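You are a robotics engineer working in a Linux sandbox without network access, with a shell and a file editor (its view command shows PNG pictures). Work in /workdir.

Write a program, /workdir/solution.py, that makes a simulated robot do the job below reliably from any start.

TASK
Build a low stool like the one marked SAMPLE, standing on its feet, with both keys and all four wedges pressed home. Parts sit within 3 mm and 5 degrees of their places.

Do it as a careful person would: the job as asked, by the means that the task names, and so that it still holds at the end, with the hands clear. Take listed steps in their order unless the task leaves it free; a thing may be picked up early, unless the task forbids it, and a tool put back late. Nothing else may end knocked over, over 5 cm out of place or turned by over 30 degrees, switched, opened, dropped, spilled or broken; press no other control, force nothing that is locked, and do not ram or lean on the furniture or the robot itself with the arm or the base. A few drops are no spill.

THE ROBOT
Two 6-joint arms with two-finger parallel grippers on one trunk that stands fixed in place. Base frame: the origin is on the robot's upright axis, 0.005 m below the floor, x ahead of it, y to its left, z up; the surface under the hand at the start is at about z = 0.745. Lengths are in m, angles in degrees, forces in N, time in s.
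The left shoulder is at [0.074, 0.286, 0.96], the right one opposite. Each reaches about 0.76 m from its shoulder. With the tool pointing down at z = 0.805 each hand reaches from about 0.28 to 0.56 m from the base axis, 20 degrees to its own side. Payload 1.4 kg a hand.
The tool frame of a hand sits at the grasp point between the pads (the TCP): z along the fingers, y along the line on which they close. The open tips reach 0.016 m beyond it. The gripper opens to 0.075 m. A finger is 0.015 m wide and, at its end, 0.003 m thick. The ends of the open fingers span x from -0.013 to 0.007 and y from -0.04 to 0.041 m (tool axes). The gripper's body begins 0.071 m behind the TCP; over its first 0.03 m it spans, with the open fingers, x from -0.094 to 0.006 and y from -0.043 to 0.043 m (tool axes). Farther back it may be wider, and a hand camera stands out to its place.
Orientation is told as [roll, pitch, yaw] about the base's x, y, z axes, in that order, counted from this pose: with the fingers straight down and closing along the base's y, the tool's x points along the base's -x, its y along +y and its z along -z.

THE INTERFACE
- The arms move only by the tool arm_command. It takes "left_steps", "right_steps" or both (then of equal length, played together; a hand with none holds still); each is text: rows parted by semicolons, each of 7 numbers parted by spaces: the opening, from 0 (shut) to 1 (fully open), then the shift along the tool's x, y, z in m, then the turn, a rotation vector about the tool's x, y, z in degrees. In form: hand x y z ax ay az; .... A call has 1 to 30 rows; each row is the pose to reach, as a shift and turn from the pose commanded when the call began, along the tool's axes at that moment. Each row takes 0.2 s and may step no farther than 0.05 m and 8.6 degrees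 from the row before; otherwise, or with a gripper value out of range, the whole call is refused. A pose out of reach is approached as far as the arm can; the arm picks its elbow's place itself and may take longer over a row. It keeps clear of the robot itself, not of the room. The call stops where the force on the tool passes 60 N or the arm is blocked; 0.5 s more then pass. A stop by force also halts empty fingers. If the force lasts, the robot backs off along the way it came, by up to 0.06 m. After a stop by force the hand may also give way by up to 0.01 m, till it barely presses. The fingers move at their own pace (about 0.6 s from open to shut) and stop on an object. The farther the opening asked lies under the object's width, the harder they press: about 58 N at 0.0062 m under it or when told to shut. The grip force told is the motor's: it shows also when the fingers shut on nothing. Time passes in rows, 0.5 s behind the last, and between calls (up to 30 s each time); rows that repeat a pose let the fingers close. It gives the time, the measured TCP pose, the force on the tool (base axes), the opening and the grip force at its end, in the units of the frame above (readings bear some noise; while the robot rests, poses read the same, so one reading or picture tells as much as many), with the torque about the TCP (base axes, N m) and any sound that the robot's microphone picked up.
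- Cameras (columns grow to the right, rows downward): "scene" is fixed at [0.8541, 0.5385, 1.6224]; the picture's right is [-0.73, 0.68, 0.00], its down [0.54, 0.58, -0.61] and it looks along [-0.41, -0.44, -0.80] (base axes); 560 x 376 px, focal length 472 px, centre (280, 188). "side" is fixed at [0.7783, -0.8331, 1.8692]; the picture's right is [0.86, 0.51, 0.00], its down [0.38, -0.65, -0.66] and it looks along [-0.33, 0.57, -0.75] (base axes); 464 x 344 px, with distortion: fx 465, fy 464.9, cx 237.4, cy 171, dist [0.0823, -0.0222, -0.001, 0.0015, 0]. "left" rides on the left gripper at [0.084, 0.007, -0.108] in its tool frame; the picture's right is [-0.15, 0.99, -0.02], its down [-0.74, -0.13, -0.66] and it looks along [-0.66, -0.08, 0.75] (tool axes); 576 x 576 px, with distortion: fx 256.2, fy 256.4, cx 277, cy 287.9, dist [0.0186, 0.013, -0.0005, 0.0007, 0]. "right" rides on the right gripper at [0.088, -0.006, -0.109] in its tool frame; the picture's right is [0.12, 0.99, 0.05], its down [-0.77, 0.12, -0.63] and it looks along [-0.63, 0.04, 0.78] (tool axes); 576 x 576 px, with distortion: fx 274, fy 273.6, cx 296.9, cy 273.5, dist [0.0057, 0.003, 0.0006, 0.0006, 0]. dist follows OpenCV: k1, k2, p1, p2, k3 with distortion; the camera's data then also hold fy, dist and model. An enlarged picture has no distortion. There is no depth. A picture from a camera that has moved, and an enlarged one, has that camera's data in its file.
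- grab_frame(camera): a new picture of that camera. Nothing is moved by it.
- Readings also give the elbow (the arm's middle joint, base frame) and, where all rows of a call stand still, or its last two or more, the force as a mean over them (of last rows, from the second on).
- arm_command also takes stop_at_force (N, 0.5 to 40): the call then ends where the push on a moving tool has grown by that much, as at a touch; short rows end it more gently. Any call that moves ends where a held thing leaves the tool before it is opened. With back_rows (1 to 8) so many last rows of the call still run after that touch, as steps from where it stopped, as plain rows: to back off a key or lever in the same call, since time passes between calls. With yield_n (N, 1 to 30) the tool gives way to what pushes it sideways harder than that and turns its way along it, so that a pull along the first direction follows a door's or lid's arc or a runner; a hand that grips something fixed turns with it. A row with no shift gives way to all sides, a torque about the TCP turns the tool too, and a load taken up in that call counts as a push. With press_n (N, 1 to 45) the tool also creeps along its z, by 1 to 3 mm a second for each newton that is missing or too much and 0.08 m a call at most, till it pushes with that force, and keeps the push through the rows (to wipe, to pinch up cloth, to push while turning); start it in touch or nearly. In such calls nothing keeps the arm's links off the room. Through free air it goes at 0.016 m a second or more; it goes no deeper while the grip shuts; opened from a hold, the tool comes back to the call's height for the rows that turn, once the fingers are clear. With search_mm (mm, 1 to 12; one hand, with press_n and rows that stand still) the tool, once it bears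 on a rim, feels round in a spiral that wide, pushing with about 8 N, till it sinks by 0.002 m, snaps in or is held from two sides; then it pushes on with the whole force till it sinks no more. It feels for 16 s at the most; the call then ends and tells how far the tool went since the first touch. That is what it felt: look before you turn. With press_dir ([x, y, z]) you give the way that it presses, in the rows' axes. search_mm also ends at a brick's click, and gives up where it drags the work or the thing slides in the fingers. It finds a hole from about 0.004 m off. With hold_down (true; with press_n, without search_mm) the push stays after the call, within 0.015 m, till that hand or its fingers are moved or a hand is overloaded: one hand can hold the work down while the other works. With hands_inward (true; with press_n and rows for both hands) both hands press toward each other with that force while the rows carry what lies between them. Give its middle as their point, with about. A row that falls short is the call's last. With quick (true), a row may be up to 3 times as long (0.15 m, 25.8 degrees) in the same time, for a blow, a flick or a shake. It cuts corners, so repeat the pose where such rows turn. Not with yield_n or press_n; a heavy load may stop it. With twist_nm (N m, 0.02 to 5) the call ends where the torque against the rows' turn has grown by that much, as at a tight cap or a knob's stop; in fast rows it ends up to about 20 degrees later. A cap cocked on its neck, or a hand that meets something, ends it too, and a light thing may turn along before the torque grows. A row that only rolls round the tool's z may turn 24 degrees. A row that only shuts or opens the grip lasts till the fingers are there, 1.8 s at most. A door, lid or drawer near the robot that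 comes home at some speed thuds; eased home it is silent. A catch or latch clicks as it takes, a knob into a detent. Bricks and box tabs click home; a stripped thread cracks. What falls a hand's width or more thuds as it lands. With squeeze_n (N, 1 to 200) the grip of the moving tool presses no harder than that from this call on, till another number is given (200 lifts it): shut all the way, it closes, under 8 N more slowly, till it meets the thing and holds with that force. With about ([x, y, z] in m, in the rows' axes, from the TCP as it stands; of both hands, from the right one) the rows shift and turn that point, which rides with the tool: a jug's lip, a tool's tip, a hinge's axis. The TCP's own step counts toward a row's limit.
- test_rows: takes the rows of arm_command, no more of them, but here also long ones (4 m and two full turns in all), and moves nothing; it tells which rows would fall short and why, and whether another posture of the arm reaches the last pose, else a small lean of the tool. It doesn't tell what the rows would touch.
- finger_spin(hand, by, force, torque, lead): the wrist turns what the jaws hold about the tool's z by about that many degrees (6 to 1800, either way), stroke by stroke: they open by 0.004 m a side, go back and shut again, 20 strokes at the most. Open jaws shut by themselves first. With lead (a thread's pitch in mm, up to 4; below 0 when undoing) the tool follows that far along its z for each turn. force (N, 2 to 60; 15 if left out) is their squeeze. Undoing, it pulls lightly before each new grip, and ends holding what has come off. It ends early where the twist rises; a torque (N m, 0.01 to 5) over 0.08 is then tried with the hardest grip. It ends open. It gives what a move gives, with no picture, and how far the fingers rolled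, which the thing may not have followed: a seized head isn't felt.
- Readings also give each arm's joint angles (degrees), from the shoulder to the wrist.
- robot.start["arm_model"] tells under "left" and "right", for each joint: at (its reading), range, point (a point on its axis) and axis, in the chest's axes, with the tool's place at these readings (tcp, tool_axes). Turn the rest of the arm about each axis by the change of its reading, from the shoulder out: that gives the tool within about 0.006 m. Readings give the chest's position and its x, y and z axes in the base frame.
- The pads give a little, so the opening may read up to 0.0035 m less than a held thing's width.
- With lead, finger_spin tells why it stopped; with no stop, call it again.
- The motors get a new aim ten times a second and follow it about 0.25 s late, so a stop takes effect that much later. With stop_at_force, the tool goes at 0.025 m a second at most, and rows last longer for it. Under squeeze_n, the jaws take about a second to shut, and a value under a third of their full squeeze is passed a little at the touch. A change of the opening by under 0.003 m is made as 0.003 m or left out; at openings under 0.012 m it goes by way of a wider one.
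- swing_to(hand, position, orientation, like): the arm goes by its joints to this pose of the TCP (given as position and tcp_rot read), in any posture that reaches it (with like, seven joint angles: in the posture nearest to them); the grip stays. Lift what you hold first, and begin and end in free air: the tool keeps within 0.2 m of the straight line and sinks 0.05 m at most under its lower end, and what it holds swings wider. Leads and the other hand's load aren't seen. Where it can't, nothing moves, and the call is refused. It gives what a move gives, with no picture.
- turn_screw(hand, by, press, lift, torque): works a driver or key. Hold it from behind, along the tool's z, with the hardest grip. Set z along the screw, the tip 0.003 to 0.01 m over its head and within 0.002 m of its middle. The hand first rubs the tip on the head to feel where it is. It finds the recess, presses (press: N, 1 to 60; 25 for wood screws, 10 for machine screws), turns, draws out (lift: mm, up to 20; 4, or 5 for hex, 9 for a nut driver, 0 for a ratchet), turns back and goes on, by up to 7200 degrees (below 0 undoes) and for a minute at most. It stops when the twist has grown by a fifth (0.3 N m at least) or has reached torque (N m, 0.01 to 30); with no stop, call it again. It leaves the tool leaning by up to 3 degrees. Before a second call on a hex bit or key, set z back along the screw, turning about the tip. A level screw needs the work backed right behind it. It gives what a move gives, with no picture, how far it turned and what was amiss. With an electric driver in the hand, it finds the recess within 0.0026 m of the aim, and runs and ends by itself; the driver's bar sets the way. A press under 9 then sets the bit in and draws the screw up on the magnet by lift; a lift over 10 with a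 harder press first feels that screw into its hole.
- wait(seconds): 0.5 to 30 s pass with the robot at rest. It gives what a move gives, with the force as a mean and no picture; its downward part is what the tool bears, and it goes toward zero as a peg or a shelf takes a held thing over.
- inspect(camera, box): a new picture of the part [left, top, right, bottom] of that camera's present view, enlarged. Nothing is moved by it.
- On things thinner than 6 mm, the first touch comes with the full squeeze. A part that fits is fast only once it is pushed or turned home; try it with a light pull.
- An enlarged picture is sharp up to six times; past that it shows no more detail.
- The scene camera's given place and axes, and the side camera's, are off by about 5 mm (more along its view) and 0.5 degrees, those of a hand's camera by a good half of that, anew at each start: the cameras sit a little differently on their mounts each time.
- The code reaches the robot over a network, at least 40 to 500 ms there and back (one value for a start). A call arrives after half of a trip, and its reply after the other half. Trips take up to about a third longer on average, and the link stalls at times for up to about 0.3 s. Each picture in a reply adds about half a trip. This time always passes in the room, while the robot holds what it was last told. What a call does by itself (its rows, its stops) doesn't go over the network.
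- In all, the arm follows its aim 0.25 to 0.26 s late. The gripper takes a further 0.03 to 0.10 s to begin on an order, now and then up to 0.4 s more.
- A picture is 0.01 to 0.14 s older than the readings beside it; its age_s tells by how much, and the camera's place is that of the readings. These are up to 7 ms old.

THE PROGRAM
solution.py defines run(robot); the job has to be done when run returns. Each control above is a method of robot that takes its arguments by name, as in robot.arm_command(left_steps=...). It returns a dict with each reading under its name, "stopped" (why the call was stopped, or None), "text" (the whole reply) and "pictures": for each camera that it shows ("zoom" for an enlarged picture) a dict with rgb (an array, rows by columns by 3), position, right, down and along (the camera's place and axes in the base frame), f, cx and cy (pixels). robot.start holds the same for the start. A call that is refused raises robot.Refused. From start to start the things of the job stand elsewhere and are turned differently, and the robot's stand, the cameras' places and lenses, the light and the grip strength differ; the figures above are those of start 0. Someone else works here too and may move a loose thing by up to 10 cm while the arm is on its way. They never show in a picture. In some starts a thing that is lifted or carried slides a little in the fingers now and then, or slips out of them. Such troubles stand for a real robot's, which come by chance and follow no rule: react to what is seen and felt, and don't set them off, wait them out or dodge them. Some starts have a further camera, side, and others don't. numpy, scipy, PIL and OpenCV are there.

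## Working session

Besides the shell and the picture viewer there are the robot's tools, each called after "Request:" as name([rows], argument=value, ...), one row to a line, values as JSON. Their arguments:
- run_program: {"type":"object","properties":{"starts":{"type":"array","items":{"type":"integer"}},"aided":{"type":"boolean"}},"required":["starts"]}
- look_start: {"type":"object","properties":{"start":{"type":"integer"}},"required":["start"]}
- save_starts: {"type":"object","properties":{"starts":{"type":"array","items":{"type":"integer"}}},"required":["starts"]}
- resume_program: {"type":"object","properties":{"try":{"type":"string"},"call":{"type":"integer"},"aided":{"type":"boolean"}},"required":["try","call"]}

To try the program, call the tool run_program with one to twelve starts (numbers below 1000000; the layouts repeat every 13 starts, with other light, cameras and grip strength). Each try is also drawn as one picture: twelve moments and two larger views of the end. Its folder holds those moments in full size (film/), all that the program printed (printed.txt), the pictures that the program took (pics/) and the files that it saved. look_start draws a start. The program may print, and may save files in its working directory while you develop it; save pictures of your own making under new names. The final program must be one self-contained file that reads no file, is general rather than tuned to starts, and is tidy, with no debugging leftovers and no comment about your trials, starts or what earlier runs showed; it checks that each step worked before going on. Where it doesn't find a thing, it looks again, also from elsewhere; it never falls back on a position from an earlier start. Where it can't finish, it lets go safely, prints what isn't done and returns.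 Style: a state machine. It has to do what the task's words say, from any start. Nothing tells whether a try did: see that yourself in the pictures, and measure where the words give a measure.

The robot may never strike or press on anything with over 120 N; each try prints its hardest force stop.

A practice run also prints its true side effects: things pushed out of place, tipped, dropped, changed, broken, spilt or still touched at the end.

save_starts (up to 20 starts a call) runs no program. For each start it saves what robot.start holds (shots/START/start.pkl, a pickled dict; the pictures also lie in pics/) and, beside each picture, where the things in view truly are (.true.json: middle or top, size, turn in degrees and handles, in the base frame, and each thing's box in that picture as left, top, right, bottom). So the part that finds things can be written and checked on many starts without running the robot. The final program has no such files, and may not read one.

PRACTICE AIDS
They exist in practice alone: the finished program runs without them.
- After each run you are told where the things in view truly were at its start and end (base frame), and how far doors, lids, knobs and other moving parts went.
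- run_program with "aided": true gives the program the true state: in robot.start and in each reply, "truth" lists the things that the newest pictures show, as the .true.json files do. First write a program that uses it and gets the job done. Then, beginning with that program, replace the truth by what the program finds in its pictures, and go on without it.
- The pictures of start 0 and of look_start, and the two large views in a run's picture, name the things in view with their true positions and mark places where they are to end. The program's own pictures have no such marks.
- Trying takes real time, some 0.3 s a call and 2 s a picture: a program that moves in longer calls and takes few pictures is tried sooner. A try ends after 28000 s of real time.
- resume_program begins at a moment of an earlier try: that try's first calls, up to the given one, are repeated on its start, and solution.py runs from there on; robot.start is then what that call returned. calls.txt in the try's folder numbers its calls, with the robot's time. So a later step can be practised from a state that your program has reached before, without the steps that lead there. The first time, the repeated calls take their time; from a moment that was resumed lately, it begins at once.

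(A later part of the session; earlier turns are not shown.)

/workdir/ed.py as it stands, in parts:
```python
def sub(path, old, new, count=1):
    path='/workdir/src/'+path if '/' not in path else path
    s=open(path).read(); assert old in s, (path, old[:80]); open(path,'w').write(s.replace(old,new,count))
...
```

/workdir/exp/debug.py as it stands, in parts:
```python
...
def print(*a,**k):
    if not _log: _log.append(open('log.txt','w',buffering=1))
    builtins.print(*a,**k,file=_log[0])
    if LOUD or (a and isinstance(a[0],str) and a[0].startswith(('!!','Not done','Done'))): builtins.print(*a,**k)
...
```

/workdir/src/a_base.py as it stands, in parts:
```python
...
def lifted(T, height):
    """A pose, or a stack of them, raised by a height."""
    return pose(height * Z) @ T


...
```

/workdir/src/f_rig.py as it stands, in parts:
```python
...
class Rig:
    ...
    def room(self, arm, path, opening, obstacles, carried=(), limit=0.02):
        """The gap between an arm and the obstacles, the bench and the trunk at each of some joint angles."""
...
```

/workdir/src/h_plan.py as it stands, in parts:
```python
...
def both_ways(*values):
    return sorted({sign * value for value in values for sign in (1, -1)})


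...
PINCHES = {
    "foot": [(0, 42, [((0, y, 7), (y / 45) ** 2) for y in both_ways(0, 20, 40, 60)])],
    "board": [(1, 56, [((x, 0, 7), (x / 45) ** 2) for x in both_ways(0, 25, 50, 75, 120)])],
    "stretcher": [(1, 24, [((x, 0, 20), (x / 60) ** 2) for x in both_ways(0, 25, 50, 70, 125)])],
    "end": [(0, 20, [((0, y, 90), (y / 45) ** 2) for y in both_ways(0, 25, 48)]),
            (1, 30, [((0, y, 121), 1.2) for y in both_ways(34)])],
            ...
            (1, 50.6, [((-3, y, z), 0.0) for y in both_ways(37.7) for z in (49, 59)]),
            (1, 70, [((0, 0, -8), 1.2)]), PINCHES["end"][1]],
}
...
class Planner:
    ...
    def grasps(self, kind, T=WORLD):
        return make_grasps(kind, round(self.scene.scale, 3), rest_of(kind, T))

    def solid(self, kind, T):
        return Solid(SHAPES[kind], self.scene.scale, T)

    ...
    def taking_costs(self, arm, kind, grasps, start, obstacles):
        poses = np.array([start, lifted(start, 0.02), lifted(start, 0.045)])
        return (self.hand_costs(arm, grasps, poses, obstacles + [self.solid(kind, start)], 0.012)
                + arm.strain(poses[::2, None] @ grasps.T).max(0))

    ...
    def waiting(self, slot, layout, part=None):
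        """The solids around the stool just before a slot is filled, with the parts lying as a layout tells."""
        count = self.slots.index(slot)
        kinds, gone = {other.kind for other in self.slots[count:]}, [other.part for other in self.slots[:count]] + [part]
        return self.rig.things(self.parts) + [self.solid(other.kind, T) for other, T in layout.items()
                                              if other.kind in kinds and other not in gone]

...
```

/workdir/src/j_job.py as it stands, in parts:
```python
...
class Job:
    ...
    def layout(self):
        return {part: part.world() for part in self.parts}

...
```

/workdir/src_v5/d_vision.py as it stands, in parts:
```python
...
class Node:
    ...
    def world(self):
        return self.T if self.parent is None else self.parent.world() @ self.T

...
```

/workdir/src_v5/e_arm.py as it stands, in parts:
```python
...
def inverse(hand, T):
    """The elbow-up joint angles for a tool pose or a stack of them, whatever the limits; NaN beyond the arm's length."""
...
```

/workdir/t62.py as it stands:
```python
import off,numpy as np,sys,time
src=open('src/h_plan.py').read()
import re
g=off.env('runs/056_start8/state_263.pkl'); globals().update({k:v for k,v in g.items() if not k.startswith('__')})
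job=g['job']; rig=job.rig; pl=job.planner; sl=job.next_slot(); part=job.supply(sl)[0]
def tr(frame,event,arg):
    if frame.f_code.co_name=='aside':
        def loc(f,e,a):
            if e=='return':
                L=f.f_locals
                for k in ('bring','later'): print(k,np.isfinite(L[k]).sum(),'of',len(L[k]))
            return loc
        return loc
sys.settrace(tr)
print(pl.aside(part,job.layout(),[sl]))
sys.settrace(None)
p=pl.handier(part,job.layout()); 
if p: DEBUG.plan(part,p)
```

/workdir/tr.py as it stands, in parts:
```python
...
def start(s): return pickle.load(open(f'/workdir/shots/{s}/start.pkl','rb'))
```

```bash
cd /workdir && cat > p14.py <<'EOF'
from ed import *
sub('h_plan.py','''            (1, 70, [((0, 0, -8), 1.2)]), PINCHES["end"][1]],''','''            (2, 56.6, [((-5, y, 10.3), 1.0) for y in both_ways(0, 4)]),
            (1, 70, [((0, 0, -8), 1.2)]), PINCHES["end"][1]],''')
EOF
python3 p14.py; cat >> t62.py <<'EOF'
gr=pl.grasps('end',part.world()); print(len(gr.T)); arm=pl.builder; start=part.world(); others=pl.waiting(job.slots[0],job.layout(),part)
tk=pl.taking_costs(arm,'end',gr,start,others)
print([(round(w*1000),round(math.degrees(math.asin(-(start@T)[2,0])))) for T,w in zip(gr.T,gr.width)])
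for i in np.flatnonzero(np.isfinite(tk)):
    path=inverse(arm.hand,np.array([lifted(start@gr.T[i],h) for h in (0,0.012,0.025,0.045)]))
    print(i,gr.width[i],[rig.room(arm,path,gr.width[i]+s,others+[pl.solid('end',start)])*1000 for s in (0.02,0.012)])
EOF
python3 t62.py | cut -c1-700
```

```text
bring 89 of 706
later 133 of 706
None
  tip options 89 [6.7 6.8 6.9 6.9 7. ]
41
[(47, 0), (47, 8), (47, 16), (47, 40), (47, 46), (47, 40), (47, 46), (47, 0), (47, 8), (47, 16), (47, 0), (47, 8), (47, 16), (47, 40), (47, 46), (47, 40), (47, 46), (47, 0), (47, 8), (47, 16), (53, 8), (53, 24), (53, 24), (53, 8), (66, 0), (28, -30), (28, -15), (28, 0), (28, 8), (28, 16), (28, -38), (28, 40), (28, 46), (28, -30), (28, -15), (28, 0), (28, 8), (28, 16), (28, -38), (28, 40), (28, 46)]
5 0.047361600000000004 [array([ 1.7,  4.4, 10. , 20. ]), array([ 1.7,  4.4,  7.5, 20. ])]
15 0.047361600000000004 [array([ 1.7,  4.4, 10. , 20. ]), array([ 1.7,  4.4,  7.5, 20. ])]
16 0.047361600000000004 [array([ 1.6,  4.2, 10. , 20. ]), array([ 1.6,  4.2,  7.9, 20. ])]
```

```bash
cd /workdir && ls && wc -l src/*.py && cat mkfinal.sh && cat mkd.sh
```

```text
D.json
__pycache__
a.pkl
a.txt
all_scene.png
b.pkl
b.txt
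c.pkl
cases.txt
e1.py
e10.py
e11.py
e2.py
e3.py
e4.py
e5.py
e6.py
e7.py
e8.py
e9.py
ed.py
errs.py
exp
fin.py
final.py
fitdims.py
k0.py
kf.py
lint.py
looks.py
m.png
m2.png
mk.sh
mkd.sh
mkfinal.sh
mkx.sh
mont.py
o1.txt
o2.txt
off.py
p1.py
p10.py
p11.py
p12.py
p13.py
p14.py
p2.py
p3.py
p4.py
p5.py
p6.py
p7.py
p8.py
p9.py
pics
replay.py
runs
shots
solution.py
src
src_v1
src_v2
src_v3
src_v4
src_v5
start0
t1.py
t10.py
t11.py
t12.py
t13.py
t14.py
t15.py
t16.py
t17.py
t18.py
t2.py
t20.py
t21.py
t22.py
t23.py
t24.py
t25.py
t26.py
t27.py
t28.py
t3.py
t30.py
t31.py
t4.py
t40.py
t41.py
t42.py
t43.py
t44.py
t5.py
t50.py
t51.py
t52.py
t53.py
t6.py
t60.py
t61.py
t62.py
t7.py
t8.py
t9.py
tr.py
    94 src/a_base.py
   122 src/b_shape.py
   120 src/c_parts.py
   448 src/d_vision.py
   261 src/e_arm.py
   316 src/f_rig.py
   259 src/g_find.py
   515 src/h_plan.py
   259 src/i_skill.py
   785 src/j_job.py
  3179 total
#!/bin/bash
cd /workdir; cat src/?_*.py | grep -v '^\s*if DEBUG' > final.py
python3 -m py_compile final.py && python3 lint.py final.py; grep -n DEBUG final.py; wc -l final.py
[ "$1" = use ] && cp final.py solution.py
true
#!/bin/bash
# debug build; optional arg: state pickles (space separated) to resume from
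cd /workdir; cat src/?_*.py exp/dbg.py exp/debug.py > solution.py
if [ -n "$1" ]; then echo "RESUME='$(realpath $1 | tr '\n' ' ')'" >> solution.py; fi
shift; for f in "$@"; do cat $f >> solution.py; done
python3 -m py_compile solution.py
```

```bash
cd /workdir && cat src/h_plan.py
```

```text
# ----------------------------------------------------------------------------
# Choosing grasps, the building site and places to put parts aside
# ----------------------------------------------------------------------------

PAD = np.array([0.0015, 0.0, 0.010])
SPARE = 66  # how many millimetres the first end is drawn out till the second one stands
MOVE = 2.5  # the cost of putting a part down and taking it up again


def both_ways(*values):
    return sorted({sign * value for value in values for sign in (1, -1)})


# For each kind: the axis on which the fingers close, the width there, and the pads' places with their costs.
PINCHES = {
    "foot": [(0, 42, [((0, y, 7), (y / 45) ** 2) for y in both_ways(0, 20, 40, 60)])],
    "board": [(1, 56, [((x, 0, 7), (x / 45) ** 2) for x in both_ways(0, 25, 50, 75, 120)])],
    "stretcher": [(1, 24, [((x, 0, 20), (x / 60) ** 2) for x in both_ways(0, 25, 50, 70, 125)])],
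    "end": [(0, 20, [((0, y, 90), (y / 45) ** 2) for y in both_ways(0, 25, 48)]),
            (1, 30, [((0, y, 121), 1.2) for y in both_ways(34)])],
    "key": [(1, 10, [((0, 0, 55), 0.0)]), (0, 16.5, [((0, 0, 57), 1.0)])],
    "wedge": [(0, 19, [((0, 0, 28), 0.0)]), (1, 6.6, [((0, 0, 31), 6.0)])],
}
# The same for parts that have fallen over.
FALLEN_PINCHES = {
    **PINCHES,
    "foot": [(2, 24, [((-11, y, 12), (y / 30) ** 2) for y in both_ways(0, 25, 50)]),
             (0, 42, [((0, y, 6), (y / 30) ** 2) for y in both_ways(0, 25, 50)])],
    "board": [(2, 18, [((x, 16, 9), (x / 30) ** 2) for x in both_ways(0, 25, 50, 75)])],
    "stretcher": [(2, 44, [((x, 5, 22), (x / 30) ** 2) for x in both_ways(0, 25, 50, 75)])],
    "end": [(0, 20, [((0, 52, z), (z / 45 - 1.2) ** 2) for z in (15, 54, 93)]),
            (1, 50.6, [((-3, y, z), 0.0) for y in both_ways(37.7) for z in (49, 59)]),
            (2, 56.6, [((-5, y, 10.3), 1.0) for y in both_ways(0, 4)]),
            (1, 70, [((0, 0, -8), 1.2)]), PINCHES["end"][1]],
}
TILTS = (-30, -15, 0, 8, 16, 24, 32, 40, 46, 52)
FLIPS = (np.eye(4), HALF_TURN)

# The degrees that the joints and the metres that the hand should have to spare: as a rule, and at a pinch.
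Margin = collections.namedtuple("Margin", "leeway room")
MARGINS = Margin(2.5, 0.001), Margin(0.5, -0.0012)

Grasps = collections.namedtuple("Grasps", "T width cost")
Plan = collections.namedtuple("Plan", "arm flip grasp width opening way")


@functools.lru_cache(maxsize=64)
def make_grasps(kind, scale, rest):
    """Tool poses in the frame of a part that rests in some way, with the widths between the pads and the costs."""
    found, fingers = [], {side: finger_shape(side) for side in (1, -1)}
    lie = lying_pose(SHAPES[kind], scale, RESTS[kind][rest])
    clear = 0.0023 if rest and kind in PINS else 0.0038

    def is_free(T, opening):
        return all(clearances(Solid(finger, 1.0, T[None] @ pose(side * opening / 2 * Y)), [Solid(SHAPES[kind], scale, lie)], 0.002) > 0.0015
                   for side, finger in fingers.items())

    for axis, width, places in (FALLEN_PINCHES if rest else PINCHES)[kind]:
        if abs(lie[2, axis]) < 0.5:
            for (point, cost), side, tilt in itertools.product(places, (0, 180), TILTS + (-38,) * (rest > 0)):
                yaw = side + 90 * (abs(lie[0, axis]) > 0.5)
                T = tool_pose(apply(lie, np.array(point) * scale / 1000), yaw, tilt) @ pose(-PAD)
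                T = lifted(T, max(clear - apply(T, fingers[1].corners)[:, 2].min(), 0))
                if not rest or (tilt < 50 and is_free(T, width * scale / 1000 + 0.012)):
                    found.append((inv(lie) @ T, width * scale / 1000, cost + (tilt / 32) ** 2))
    return Grasps(*(np.array([row[i] for row in found]).reshape(shape) for i, shape in enumerate(((-1, 4, 4), -1, -1))))


def make_pokes():
    """Tool poses that put the shut fingertips on the origin, or a little beside it along x."""
    found = []
    for yaw, tilt, x in itertools.product((0, 90, 180, 270), TILTS, (0, -3, 3)):
        tip = (0.0015 + 0.0055 * np.sign(tilt), 0, 0.016)
        found.append((tool_pose((x / 1000, 0, 0), yaw, tilt) @ pose(np.negative(tip)), 0.0, (x / 6) ** 2 + (tilt / 32) ** 2))
    return Grasps(*map(np.array, zip(*found)))


def make_clamps():
    """Tool poses that put the open fingers astride the origin, closing along x."""
    found = [(tool_pose((0, 0, 0), yaw, tilt) @ pose(-PAD), 0.056, (tilt / 32) ** 2) for yaw in (90, 270) for tilt in TILTS]
    return Grasps(*map(np.array, zip(*found)))


class Slot:
    """A place in the stool, in millimetres, with the offsets along which its part comes and the slot that hosts it."""

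    def __init__(self, kind, place, *offsets, lean=0.0, host=None):
        self.kind, self.place, self.offsets, self.part = kind, np.array(place, float), np.array(offsets, float), None
        self.lean, self.host, self.pushes, self.limit, self.driven = lean, host, 0, 0.0, False

    def home(self, scale):
        return pose(self.place * scale / 1000, rot(Y, self.lean))

    def way(self, scale):
        return np.array([self.home(scale) @ pose(offset * scale / 1000) for offset in self.offsets])


def make_slots():
    """The stool's places in the order of building."""
    feet = [Slot("foot", (x, 0, 0), (0, 0, 40), (0, 0, 0)) for x in (-95, 95)]
    first = Slot("end", (-95, 0, 24), (0, 0, 35), (0, 0, 0), host=feet[0])
    stretcher = Slot("stretcher", (0, 0, 56), (6, 0, 10), (-SPARE, 0, 0))
    second = Slot("end", (95, 0, 24), (0, 0, 35), (-24, 0, 0), (0, 0, 0), host=feet[1])
    keys = [Slot("key", (109.8 * side, 0, 59.6), (0, 0, 44), (0, 0, 24), lean=3.6 * side, host=stretcher) for side in (-1, 1)]
    boards = [Slot("board", (0, y, 134), (0, 0, 32), (0, 0, 0)) for y in (-34, 34)]
    wedges = [Slot("wedge", (end.place[0], y, 138), (0, 0, 24), (0, 0, 6), host=end) for end in (first, second) for y in (-34, 34)]
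    return [*feet, first, stretcher, second, *keys, *boards, *wedges]


def flat_poses(x, y, z, yaw):
    poses = np.tile(np.eye(4), (len(x), 1, 1))
    poses[:, :3, :3] = Rotation.from_rotvec(np.outer(yaw, Z), degrees=True).as_matrix()
    poses[:, 0, 3], poses[:, 1, 3], poses[:, 2, 3] = x, y, z
    return poses


def patch(low, high):
    """Points that cover a rectangle on the bench."""
    x, y = np.meshgrid(*(np.linspace(a, b, int((b - a) / 0.015) + 2) for a, b in zip(low[:2], high[:2])))
    return np.column_stack([x.ravel(), y.ravel(), np.zeros(x.size)])


def plan_gaps(points, poses, solids):
    """For each pose, how far the points stay from some solids as seen from above."""
    cell, origin = 0.002, WORK_AREA[0] - 0.2
    grid = np.ones(((WORK_AREA[1] + 0.2 - origin) / cell).astype(int)[::-1], np.uint8)
    for shape, size, T in solids:
        corners = (apply(T, shape.corners * size)[:, :2] - origin) / cell
        cv2.fillConvexPoly(grid, cv2.convexHull(corners.round().astype(np.int32)), 0)
    moved = points @ poses[:, :2, :3].transpose(0, 2, 1) + poses[:, None, :2, 3]
    return lookup(cv2.distanceTransform(grid, cv2.DIST_L2, 5), (moved - origin) / cell).min(1) * cell


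class Planner:
    def __init__(self, rig, parts, slots, edge):
        self.rig, self.scene, self.parts, self.slots, self.edge = rig, rig.scene, parts, slots, edge
        racked = np.mean([part.world()[:3, 3] for part in parts if part.kind not in LOOSE], axis=0)
        self.holder, self.builder = (rig.arms[hand] for hand in (HANDS if racked[1] < 0 else HANDS[::-1]))
        across = [apply(inv(edge) @ T, shape.corners * size)[:, 0] for shape, size, T in rig.things()]
        self.span = np.concatenate(across).min() - 0.03, np.concatenate(across).max() + 0.08
        self.stool = self.scene.add(Node("stool", rig.bench, np.eye(4)), 0, 0)
        self.holding = []

    @property
    def site(self):
        return self.stool.world()

    def grasps(self, kind, T=WORLD):
        return make_grasps(kind, round(self.scene.scale, 3), rest_of(kind, T))

    def solid(self, kind, T):
        return Solid(SHAPES[kind], self.scene.scale, T)

    def arms_for(self, kind):
        return [self.builder] if kind in ("end", "stretcher") else [self.builder, self.holder]

    # -- grasps --------------------------------------------------------------

    def opening_for(self, arm, start, grasp, width, obstacles, margin):
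        """How far to open the fingers to come down freely on a grasp, or None."""
        path = inverse(arm.hand, np.array([lifted(start @ grasp, h) for h in (0, 0.012, 0.025, 0.045)]))
        for slack in (0.02, 0.012):
            opening = min(width + slack, FULL_OPENING)
            if self.rig.room(arm, path, opening, obstacles, limit=0.003).min() > 0.0015 + margin.room / 2:
                return opening
        return None

    def choose(self, kind, start, way, arms, obstacles, wary=(), margin=MARGINS[0], flips=FLIPS):
        """The easiest plan to take a part, either way round, from a pose along a way; None if there is none.

        The arm stays clear of the obstacles, and well clear of the wary ones."""
        grasps, options = self.grasps(kind, start), []
        for arm, flip in itertools.product(arms, flips):
            poses = np.array([start, lifted(start, 0.045), *way @ flip])
            strains = arm.strain(poses[:, None] @ grasps.T, margin.leeway)
            costs = grasps.cost + strains[:2].max(0) + strains[2:].max(0)
            options += [(costs[g], arm, flip, flip @ grasps.T[g], grasps.width[g]) for g in np.flatnonzero(np.isfinite(costs))]
        best = np.inf, None
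        for cost, arm, flip, grasp, width in sorted(options, key=lambda option: option[0])[:150]:
            path = inverse(arm.hand, way @ grasp)
            if cost < best[0] and self.rig.room(arm, path, width + 0.008, obstacles, limit=0.002).min() > margin.room:
                opening = self.opening_for(arm, start @ flip, grasp, width, [*obstacles, *wary, self.solid(kind, start)], margin)
                gap = min(clearances(body, wary, 0.05).min() for body, _ in arm.bodies(path, width + 0.02))
                if opening and gap > 0.009 + 3 * margin.room and cost + 40 * (0.05 - gap) < best[0]:
                    best = cost + 40 * (0.05 - gap), Plan(arm, flip, grasp, width, opening, way)
        return best[1]

    def approach(self, grasps, way, obstacles):
        """The easiest plan for an empty hand to follow a way in one of some poses."""
        for margin in MARGINS:
            options = [(cost + strain, arm, T, width) for arm in self.rig.free_arms() for strain, T, width, cost
                       in zip(arm.strain(way[:, None] @ grasps.T, margin.leeway).max(0), *grasps) if np.isfinite(strain)]
            for _, arm, T, width in sorted(options, key=lambda option: option[0]):
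                if self.rig.room(arm, inverse(arm.hand, way @ T), width, obstacles, limit=0.003).min() > 0.0015 + margin.room:
                    return Plan(arm, np.eye(4), T, width, width, way)
        raise Setback("no hand can get at a key or wedge")

    def hand_costs(self, arm, grasps, poses, obstacles, slack):
        """The costs of grasps, infinite where the hand alone would touch obstacles at one of a part's poses."""
        costs = grasps.cost.copy()
        for width in np.unique(grasps.width):
            own = np.flatnonzero(grasps.width == width)
            for body, extra in arm.hand_bodies((poses[:, None] @ grasps.T[own]).reshape(-1, 4, 4), width + slack):
                gaps = np.minimum(clearances(body, obstacles, 0.006), heights(body) - self.rig.floor()) - extra
                costs[own[gaps.reshape(len(poses), -1).min(0) < 0.0015]] = np.inf
        return costs

    def taking_costs(self, arm, kind, grasps, start, obstacles):
        poses = np.array([start, lifted(start, 0.02), lifted(start, 0.045)])
        return (self.hand_costs(arm, grasps, poses, obstacles + [self.solid(kind, start)], 0.012)
                + arm.strain(poses[::2, None] @ grasps.T).max(0))

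    @staticmethod
    def lying_costs(arm, grasps, spots):
        """The costs of each grasp on a part at each of some free spots."""
        return grasps.cost + np.maximum(*(arm.strain(lifted(spots, h)[:, None] @ grasps.T) for h in (0, 0.045)))

    def twins(self, kind):
        """For each grasp, the one that it becomes when the part is turned by half a turn."""
        T = self.grasps(kind).T
        return np.abs((HALF_TURN @ T)[:, None] - T).sum((2, 3)).argmin(1)

    # -- the stages of the job, as they should come --------------------------

    def built(self, slot, site):
        """The solids of the stool just before a slot is filled."""
        scale, count = self.scene.scale, self.slots.index(slot)
        drawn = pose(-SPARE * scale / 1000 * X) if count in (3, 4) else np.eye(4)
        return [self.solid(other.kind, site @ (drawn if other.place[0] <= 0 else np.eye(4)) @ other.home(scale))
                for other in self.slots[:count]]

    def supply(self, kind, parts):
        """The parts of a kind in the order of their use, which begins on the holder's side."""
        shoulder = self.holder.links[0].T
        return sorted((part for part in parts if part.kind == kind), key=lambda part: distance(part.world(), shoulder))

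    def waiting(self, slot, layout, part=None):
        """The solids around the stool just before a slot is filled, with the parts lying as a layout tells."""
        count = self.slots.index(slot)
        kinds, gone = {other.kind for other in self.slots[count:]}, [other.part for other in self.slots[:count]] + [part]
        return self.rig.things(self.parts) + [self.solid(other.kind, T) for other, T in layout.items()
                                              if other.kind in kinds and other not in gone]

    def hold(self, slot, end, shift, obstacles, margin=MARGINS[0]):
        """A plan to take an end where it stands and bring it to its slot, shifted along the stool by some millimetres."""
        scale = self.scene.scale
        goal = self.site @ slot.home(scale) @ pose(shift * scale / 1000 * X)
        arm = self.holder if slot is self.slots[2] else self.builder
        return self.choose("end", end, np.array([end, goal]), [arm], obstacles, (), margin, FLIPS[:1])

    def delivery(self, part, start, slot, layout):
        """A plan that would take a part from a pose into a slot when its turn comes, or None."""
        scale = self.scene.scale
        obstacles = self.waiting(slot, layout, part) + self.built(slot, self.site)
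        way = self.site @ slot.way(scale)
        wary = self.holding if slot in self.slots[3:5] else []
        return self.choose(part.kind, start, way, self.arms_for(part.kind), obstacles, wary)

    # -- the site ------------------------------------------------------------

    def zone(self):
        """The rectangle, in the stool's frame, that building needs."""
        return np.array([(-141 - SPARE, -82, 0), (130, 82, 100)]) * self.scene.scale / 1000

    def on_bench(self, points, poses):
        """For each pose, how far the points lie within the bench's known part."""
< truncated lines 269-280 >
... part.kind in LOOSE])
        room = np.minimum(self.on_bench(feet, sites) + 0.012, plan_gaps(patch(*self.zone()), sites, fixed))
        sites, costs = sites[room > 0.015], 0.05 / room[room > 0.015]

        def reach(arm, tools, own):
            """At each site, the least cost among some sequences of tool poses."""
            usable = np.flatnonzero(np.isfinite(own))
            totals = [(own[usable] + arm.strain(part[:, None, None] @ tools[:, usable]).max(1)).min(1, initial=np.inf)
                      for part in np.array_split(sites, len(sites) // 300 + 1)]
            return np.concatenate(totals)

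        origin = pose(floor * Z)
        for slot in sorted(self.slots, key=lambda slot: -slot.place[2]):
            grasps, way = self.grasps(slot.kind), slot.way(scale)
            tools, kin = way[[0, -1], None] @ grasps.T, self.supply(slot.kind, layout)
            if slot.kind not in LOOSE:
                kin = kin[[other for other in self.slots if other.kind == slot.kind].index(slot):]
            around = {part: T for part, T in layout.items() if part in kin or part.kind != slot.kind}
            options = []
            for arm in self.arms_for(slot.kind):
                placing = self.hand_costs(arm, grasps, origin @ way, self.built(slot, origin), 0.008)
                taking = np.min([self.taking_costs(arm, slot.kind, grasps, layout[part], self.waiting(slot, around, part))
                                 for part in (kin if slot.kind in LOOSE else kin[:1])], axis=0)
                taking = np.minimum(taking, taking[self.twins(slot.kind)]) - grasps.cost
                options.append(reach(arm, tools, placing + (np.minimum(taking, MOVE) if slot.kind in LOOSE else taking)))
            costs = costs + np.min(options, axis=0)
            if slot is self.slots[2]:
                way = np.array([lifted(way[-1], 0.045), shifted(way[-1], -SPARE * scale / 1000 * X)])
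                costs += reach(self.holder, way[:, None] @ grasps.T, grasps.cost)
            if slot.kind == "key":
                head = apply(slot.home(scale), SHAPES["key"].high * Z * scale)
                pokes, way = make_pokes(), np.array([pose(head + height * Z) for height in (0.045, 0)])
                own = self.hand_costs(self.builder, pokes, origin @ way, self.built(slot, origin), 0.0)
                costs += np.min([reach(arm, way[:, None] @ pokes.T, own) for arm in self.rig.arms.values()], axis=0)
            sites, costs = sites[np.isfinite(costs)], costs[np.isfinite(costs)]
            if DEBUG>1: print("   ",slot.kind,slot.place,len(sites))
            if not len(sites):
                return []
        for part, T in layout.items():
            if part.kind in ("board", "stretcher"):
                costs += MOVE * (plan_gaps(patch(*self.zone()), sites, [self.solid(part.kind, T)]) < 0.02)
        if DEBUG: print('sites',len(sites),np.sort(costs)[:5])
        return sites[np.argsort(costs)]

    def choose_site(self):
        """Settle on the easiest site at which the whole job can be played through."""
        layout = {part: part.world() for part in self.parts}
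        tried = []
        for site in self.sites(layout):
            if len(tried) < 40 and all(distance(site, T) > 0.025 or angle_between(site, T) > 15 for T in tried):
                tried.append(site)
                self.stool.T = lifted(site, -self.rig.floor())
                if self.rehearse(dict(layout)):
                    return site
        return None

    def rehearse(self, layout):
        scale, racked = self.scene.scale, {part: T for part, T in layout.items() if part.kind not in LOOSE}
        end = self.site @ self.slots[2].home(scale)
        hold = self.hold(self.slots[2], end, -SPARE, self.waiting(self.slots[2], racked))
        if hold is None:
            return False
        self.holding = self.holder.solids(inverse(self.holder.hand, hold.way[-1] @ hold.grasp), hold.width)
        for slot in self.slots:
            kin = self.supply(slot.kind, racked)
            if kin:
                part = next((part for part in kin if self.delivery(part, racked[part], slot, racked)), None)
                if DEBUG and not part: print('  no delivery',slot.kind,slot.place)
                if part is None:
                    return False
                del racked[part]
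        placed = {}
        for _ in range(12):
            if len(placed) == 2 and not self.unready(layout):
                return True
            move = self.next_move(layout, placed)
            if move is None:
                if DEBUG: print('  stuck',[p.kind for p in self.unready(layout)],len(placed))
                return False
            part, slot, plan = move
            layout[part] = plan.way[-1]
            if DEBUG: print('  move',part.kind,plan.arm.hand,'slot' if slot else 'aside',plan.way[-1][:2,3].round(2),round(yaw_of(plan.way[-1])),'tilt',round(180-tilt_of(plan.grasp)),'at',apply(plan.grasp,PAD)*1000); getattr(self,'log',[]).append((part,plan.way[-1]))
            if slot:
                placed[part] = slot
        return False

    # -- readying the loose parts --------------------------------------------

    def zone_solid(self):
        return Solid(Shape([box(*(self.zone().T.ravel() * 1000))], creases=False), 1.0, self.site)

    def goals(self, kind):
        return [slot for slot in self.slots if slot.kind == kind and slot.part is None]

    def footprint(self, kind, T):
        """Points in a part's frame that cover what it covers of the bench at a pose."""
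        R = resting(kind, T)
        corners = SHAPES[kind].corners @ R.T * self.scene.scale
        return patch(corners.min(0), corners.max(0)) @ R

    def is_ready(self, part, T, layout, slots):
        """Whether a part lying at a pose is off the site and can later be taken from there to any of some slots."""
        return (plan_gaps(self.footprint(part.kind, T), T[None], [self.zone_solid()])[0] > 0.012
                and all(self.delivery(part, T, slot, layout) for slot in slots))

    def unready(self, layout):
        """The boards and the stretcher that have to be moved before the first end is stood up."""
        return [part for part, T in layout.items() if part.kind in ("board", "stretcher") and not self.slots[2].part
                and not self.is_ready(part, T, layout, self.goals(part.kind))]

    def next_move(self, layout, placed):
        """The next (part, slot or None, plan) that clears the site or sets a foot on it; None if there is none."""
        unready = sorted(self.unready(layout), key=lambda part: part.kind != "stretcher")
        for part in unready:
            plan = self.aside(part, layout, self.goals(part.kind))
            if plan:
                return part, None, plan
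        feet = [part for part in layout if part.kind == "foot" and part not in placed]
        for part in unready + feet:
            plan = self.tug(part, layout)
            if plan:
                return part, None, plan
        slots = [slot for slot in self.slots[:2] if slot not in placed.values()]
        for slot, part in itertools.product(slots, feet):
            way, others = self.site @ slot.way(self.scene.scale), self.waiting(self.slots[0], layout, part)
            if clearances(self.solid("foot", way[-1:]), others, 0.01)[0] > 0.008:
                plan = self.choose("foot", layout[part], way, self.rig.free_arms(), others, self.rig.busy())
                if plan:
                    return part, slot, plan
        for part in feet:
            plan = self.aside(part, layout, slots)
            if plan:
                return part, None, plan
        return None

    def free_spots(self, kind, T, others):
        """Poses on the bench for a part lying as it does at a pose, with their crowding and their gap to the site."""
        lie = lying_pose(SHAPES[kind], self.scene.scale, resting(kind, T))
        x, y, yaw = np.random.default_rng(2).uniform((0.2, -0.75, 0), (0.7, 0.75, 360), (12000, 3)).T
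        spots, outline = flat_poses(x, y, self.rig.floor(), yaw) @ lie, self.footprint(kind, T)
        room = np.minimum(plan_gaps(outline, spots, others), self.on_bench(outline, spots) + 0.005)
        spots, room = spots[room > 0.018][:2500], room[room > 0.018][:2500]
        return spots, 0.05 / np.minimum(room, 0.08), plan_gaps(outline, spots, [self.zone_solid()])

    def parking(self, arm):
        """A free place on which a hand can set its load down as it lay; failing that, the one that it came from."""
        part = arm.load
        spots, crowding, off_site = self.free_spots(part.kind, arm.source, self.rig.things() + self.rig.partner(arm))
        tools = spots @ inv(part.T)
        costs = crowding + (off_site < 0.02) + np.maximum(arm.strain(tools), arm.strain(lifted(tools, 0.04)))
        usable = (index for index in np.argsort(costs)[:100] if np.isfinite(costs[index]))
        return next((spots[index] for index in usable if self.is_passable(arm, spots[[index]])), arm.source)

    def is_passable(self, arm, way):
        """Whether a hand can take its load along a way as it holds it now."""
        tools = way @ inv(arm.load.T)
        return (arm.leeway(tools).min() > -1
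                and self.rig.room(arm, inverse(arm.hand, tools), arm.gripped, self.rig.things()).min() > -0.003)

    def aside(self, part, layout, slots):
        """A plan that puts a part where it can later be taken to its slot, or a step nearer to that."""
        scale, kind, start = self.scene.scale, part.kind, layout[part]
        grasps, arms = self.grasps(kind, start), self.rig.free_arms()
        if not len(grasps.T) or (kind not in LOOSE and not rest_of(kind, start)):
            return None
        others = self.waiting(self.slots[0], layout, part)
        spots, crowding, off_site = self.free_spots(kind, start, others)
        lying = {arm: self.lying_costs(arm, grasps, spots) for arm in self.rig.arms.values()}
        bring = np.min([(lying[arm] + self.taking_costs(arm, kind, grasps, start, others)).min(1) for arm in arms], axis=0)
        onward = []
        for slot in slots:
            around, options = self.built(slot, self.site) + self.holding * (slot in self.slots[3:5]), []
            for arm, flip in itertools.product(self.arms_for(kind), FLIPS):
                way = self.site @ slot.way(scale) @ flip
                placing = self.hand_costs(arm, grasps, way, around, 0.008) + arm.strain(way[:, None] @ grasps.T).max(0)
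                options.append((lying[arm] + placing).min(1))
            onward.append(np.min(options, axis=0))
        if kind == "foot":
            later = np.min(onward, axis=0) + crowding
        else:
            later = np.where(off_site > 0.022, np.max(onward, axis=0) + crowding + 0.05 / np.maximum(off_site, 0.01), np.inf)
        for hops in range(4):
            costs = bring + later
            for index in np.argsort(costs)[:25]:
                spot = spots[index]
                if np.isfinite(costs[index]) and (kind == "foot" or hops or self.is_ready(part, spot, layout, slots)):
                    plan = self.choose(kind, start, np.array([lifted(spot, 0.04), spot]), arms, others, self.rig.busy())
                    if plan:
                        return plan
            later = crowding + np.min([(lying[arm] + (lying[arm] + later[:, None]).min(0, initial=np.inf)).min(1) for arm in arms], axis=0)
        return None

    def handier(self, part, layout, roll=0):
        """A plan that sets a part down in easy reach, rolled by some degrees toward its next face so that it drops onto that."""
        kind, start, arms = part.kind, layout[part], self.rig.free_arms()
        grasps, others = self.grasps(kind, start), self.waiting(self.slots[0], layout, part)
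        after, before = (pose(R=RESTS[kind][rest_of(kind, start) - back]) for back in (roll > 0, 0))
        spots, crowding, off_site = self.free_spots(kind, after, others)
        onward = np.min([self.lying_costs(arm, self.grasps(kind, after), spots).min(1) for arm in arms], axis=0)
        spots = spots @ inv(after) @ blend(before, after, roll / 90)
        spots = lifted(spots, self.rig.floor() + 0.006 - heights(self.solid(kind, spots)).min(initial=1))
        steps = np.array([pose(0.045 * before[2, :3]), np.eye(4)])
        options = []
        for arm in arms:
            costs = (self.taking_costs(arm, kind, grasps, start, others) + self.hand_costs(arm, grasps, spots[:1], [], 0.008)
                     + np.max([arm.strain(spots[:, None] @ step @ grasps.T) for step in steps], axis=0))
            costs = costs.min(1) + onward + crowding + MOVE * (off_site < 0.03)
            options += [(costs[index], arm, spots[index]) for index in np.flatnonzero(np.isfinite(costs))]
        if DEBUG: print('  tip options',len(options),np.sort([o[0] for o in options])[:5])
        plans = (self.choose(kind, start, spot @ steps, [arm], others, self.rig.busy(), flips=FLIPS[:1])
                 for _, arm, spot in sorted(options, key=lambda option: option[0])[:60])
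        return next(filter(None, plans), None)

    def tug(self, part, layout):
        """For a part that no hand can take squarely: a plan to take it askew, so that the closing fingers turn it."""
        kind, start, arms = part.kind, layout[part], self.rig.free_arms()
        grasps, others = self.grasps(kind, start), self.waiting(self.slots[0], layout, part)
        if any(np.isfinite(self.taking_costs(arm, kind, grasps, start, others)).any() for arm in arms):
            return None
        options = []
        for arm, skew, (grasp, width, cost) in itertools.product(arms, both_ways(10, 20, 30), zip(*grasps)):
            pivot = apply(start @ grasp, PAD)
            swung = np.array([pose(pivot, rot(Z, share * skew)) @ pose(-pivot) @ start for share in (0.3, 0.65, 1)])
            strain = arm.strain(np.array([swung[-1], lifted(swung[-1], 0.045)]) @ grasp).max()
            if np.isfinite(strain):
                options.append((cost + strain + (skew / 20) ** 2, arm, swung, grasp, width))
        for _, arm, swung, grasp, width in sorted(options, key=lambda option: option[0]):
            path = inverse(arm.hand, np.array([lifted(swung[-1] @ grasp, h) for h in (0, 0.012, 0.025, 0.045)]))
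            if (self.rig.room(arm, path, FULL_OPENING, others + [self.solid(kind, start)], limit=0.003).min() > 0.002
                    and clearances(self.solid(kind, swung), others, 0.01).min() > 0.006):
                inward = unit((arm.shoulder - start[:3, 3]) * (1, 1, 0))
                spots = np.array([shifted(swung[-1], pull * inward) for pull in (0.06, 0.03, 0.0)])
                free = (clearances(self.solid(kind, spots), others, 0.02) > 0.018) & (self.on_bench(self.footprint(kind, start), spots) > 0)
                spot = spots[free.argmax() if free.any() else -1]
                return Plan(arm, inv(start) @ swung[-1], grasp, width, FULL_OPENING, np.array([lifted(spot, 0.04), spot]))
        return None
```

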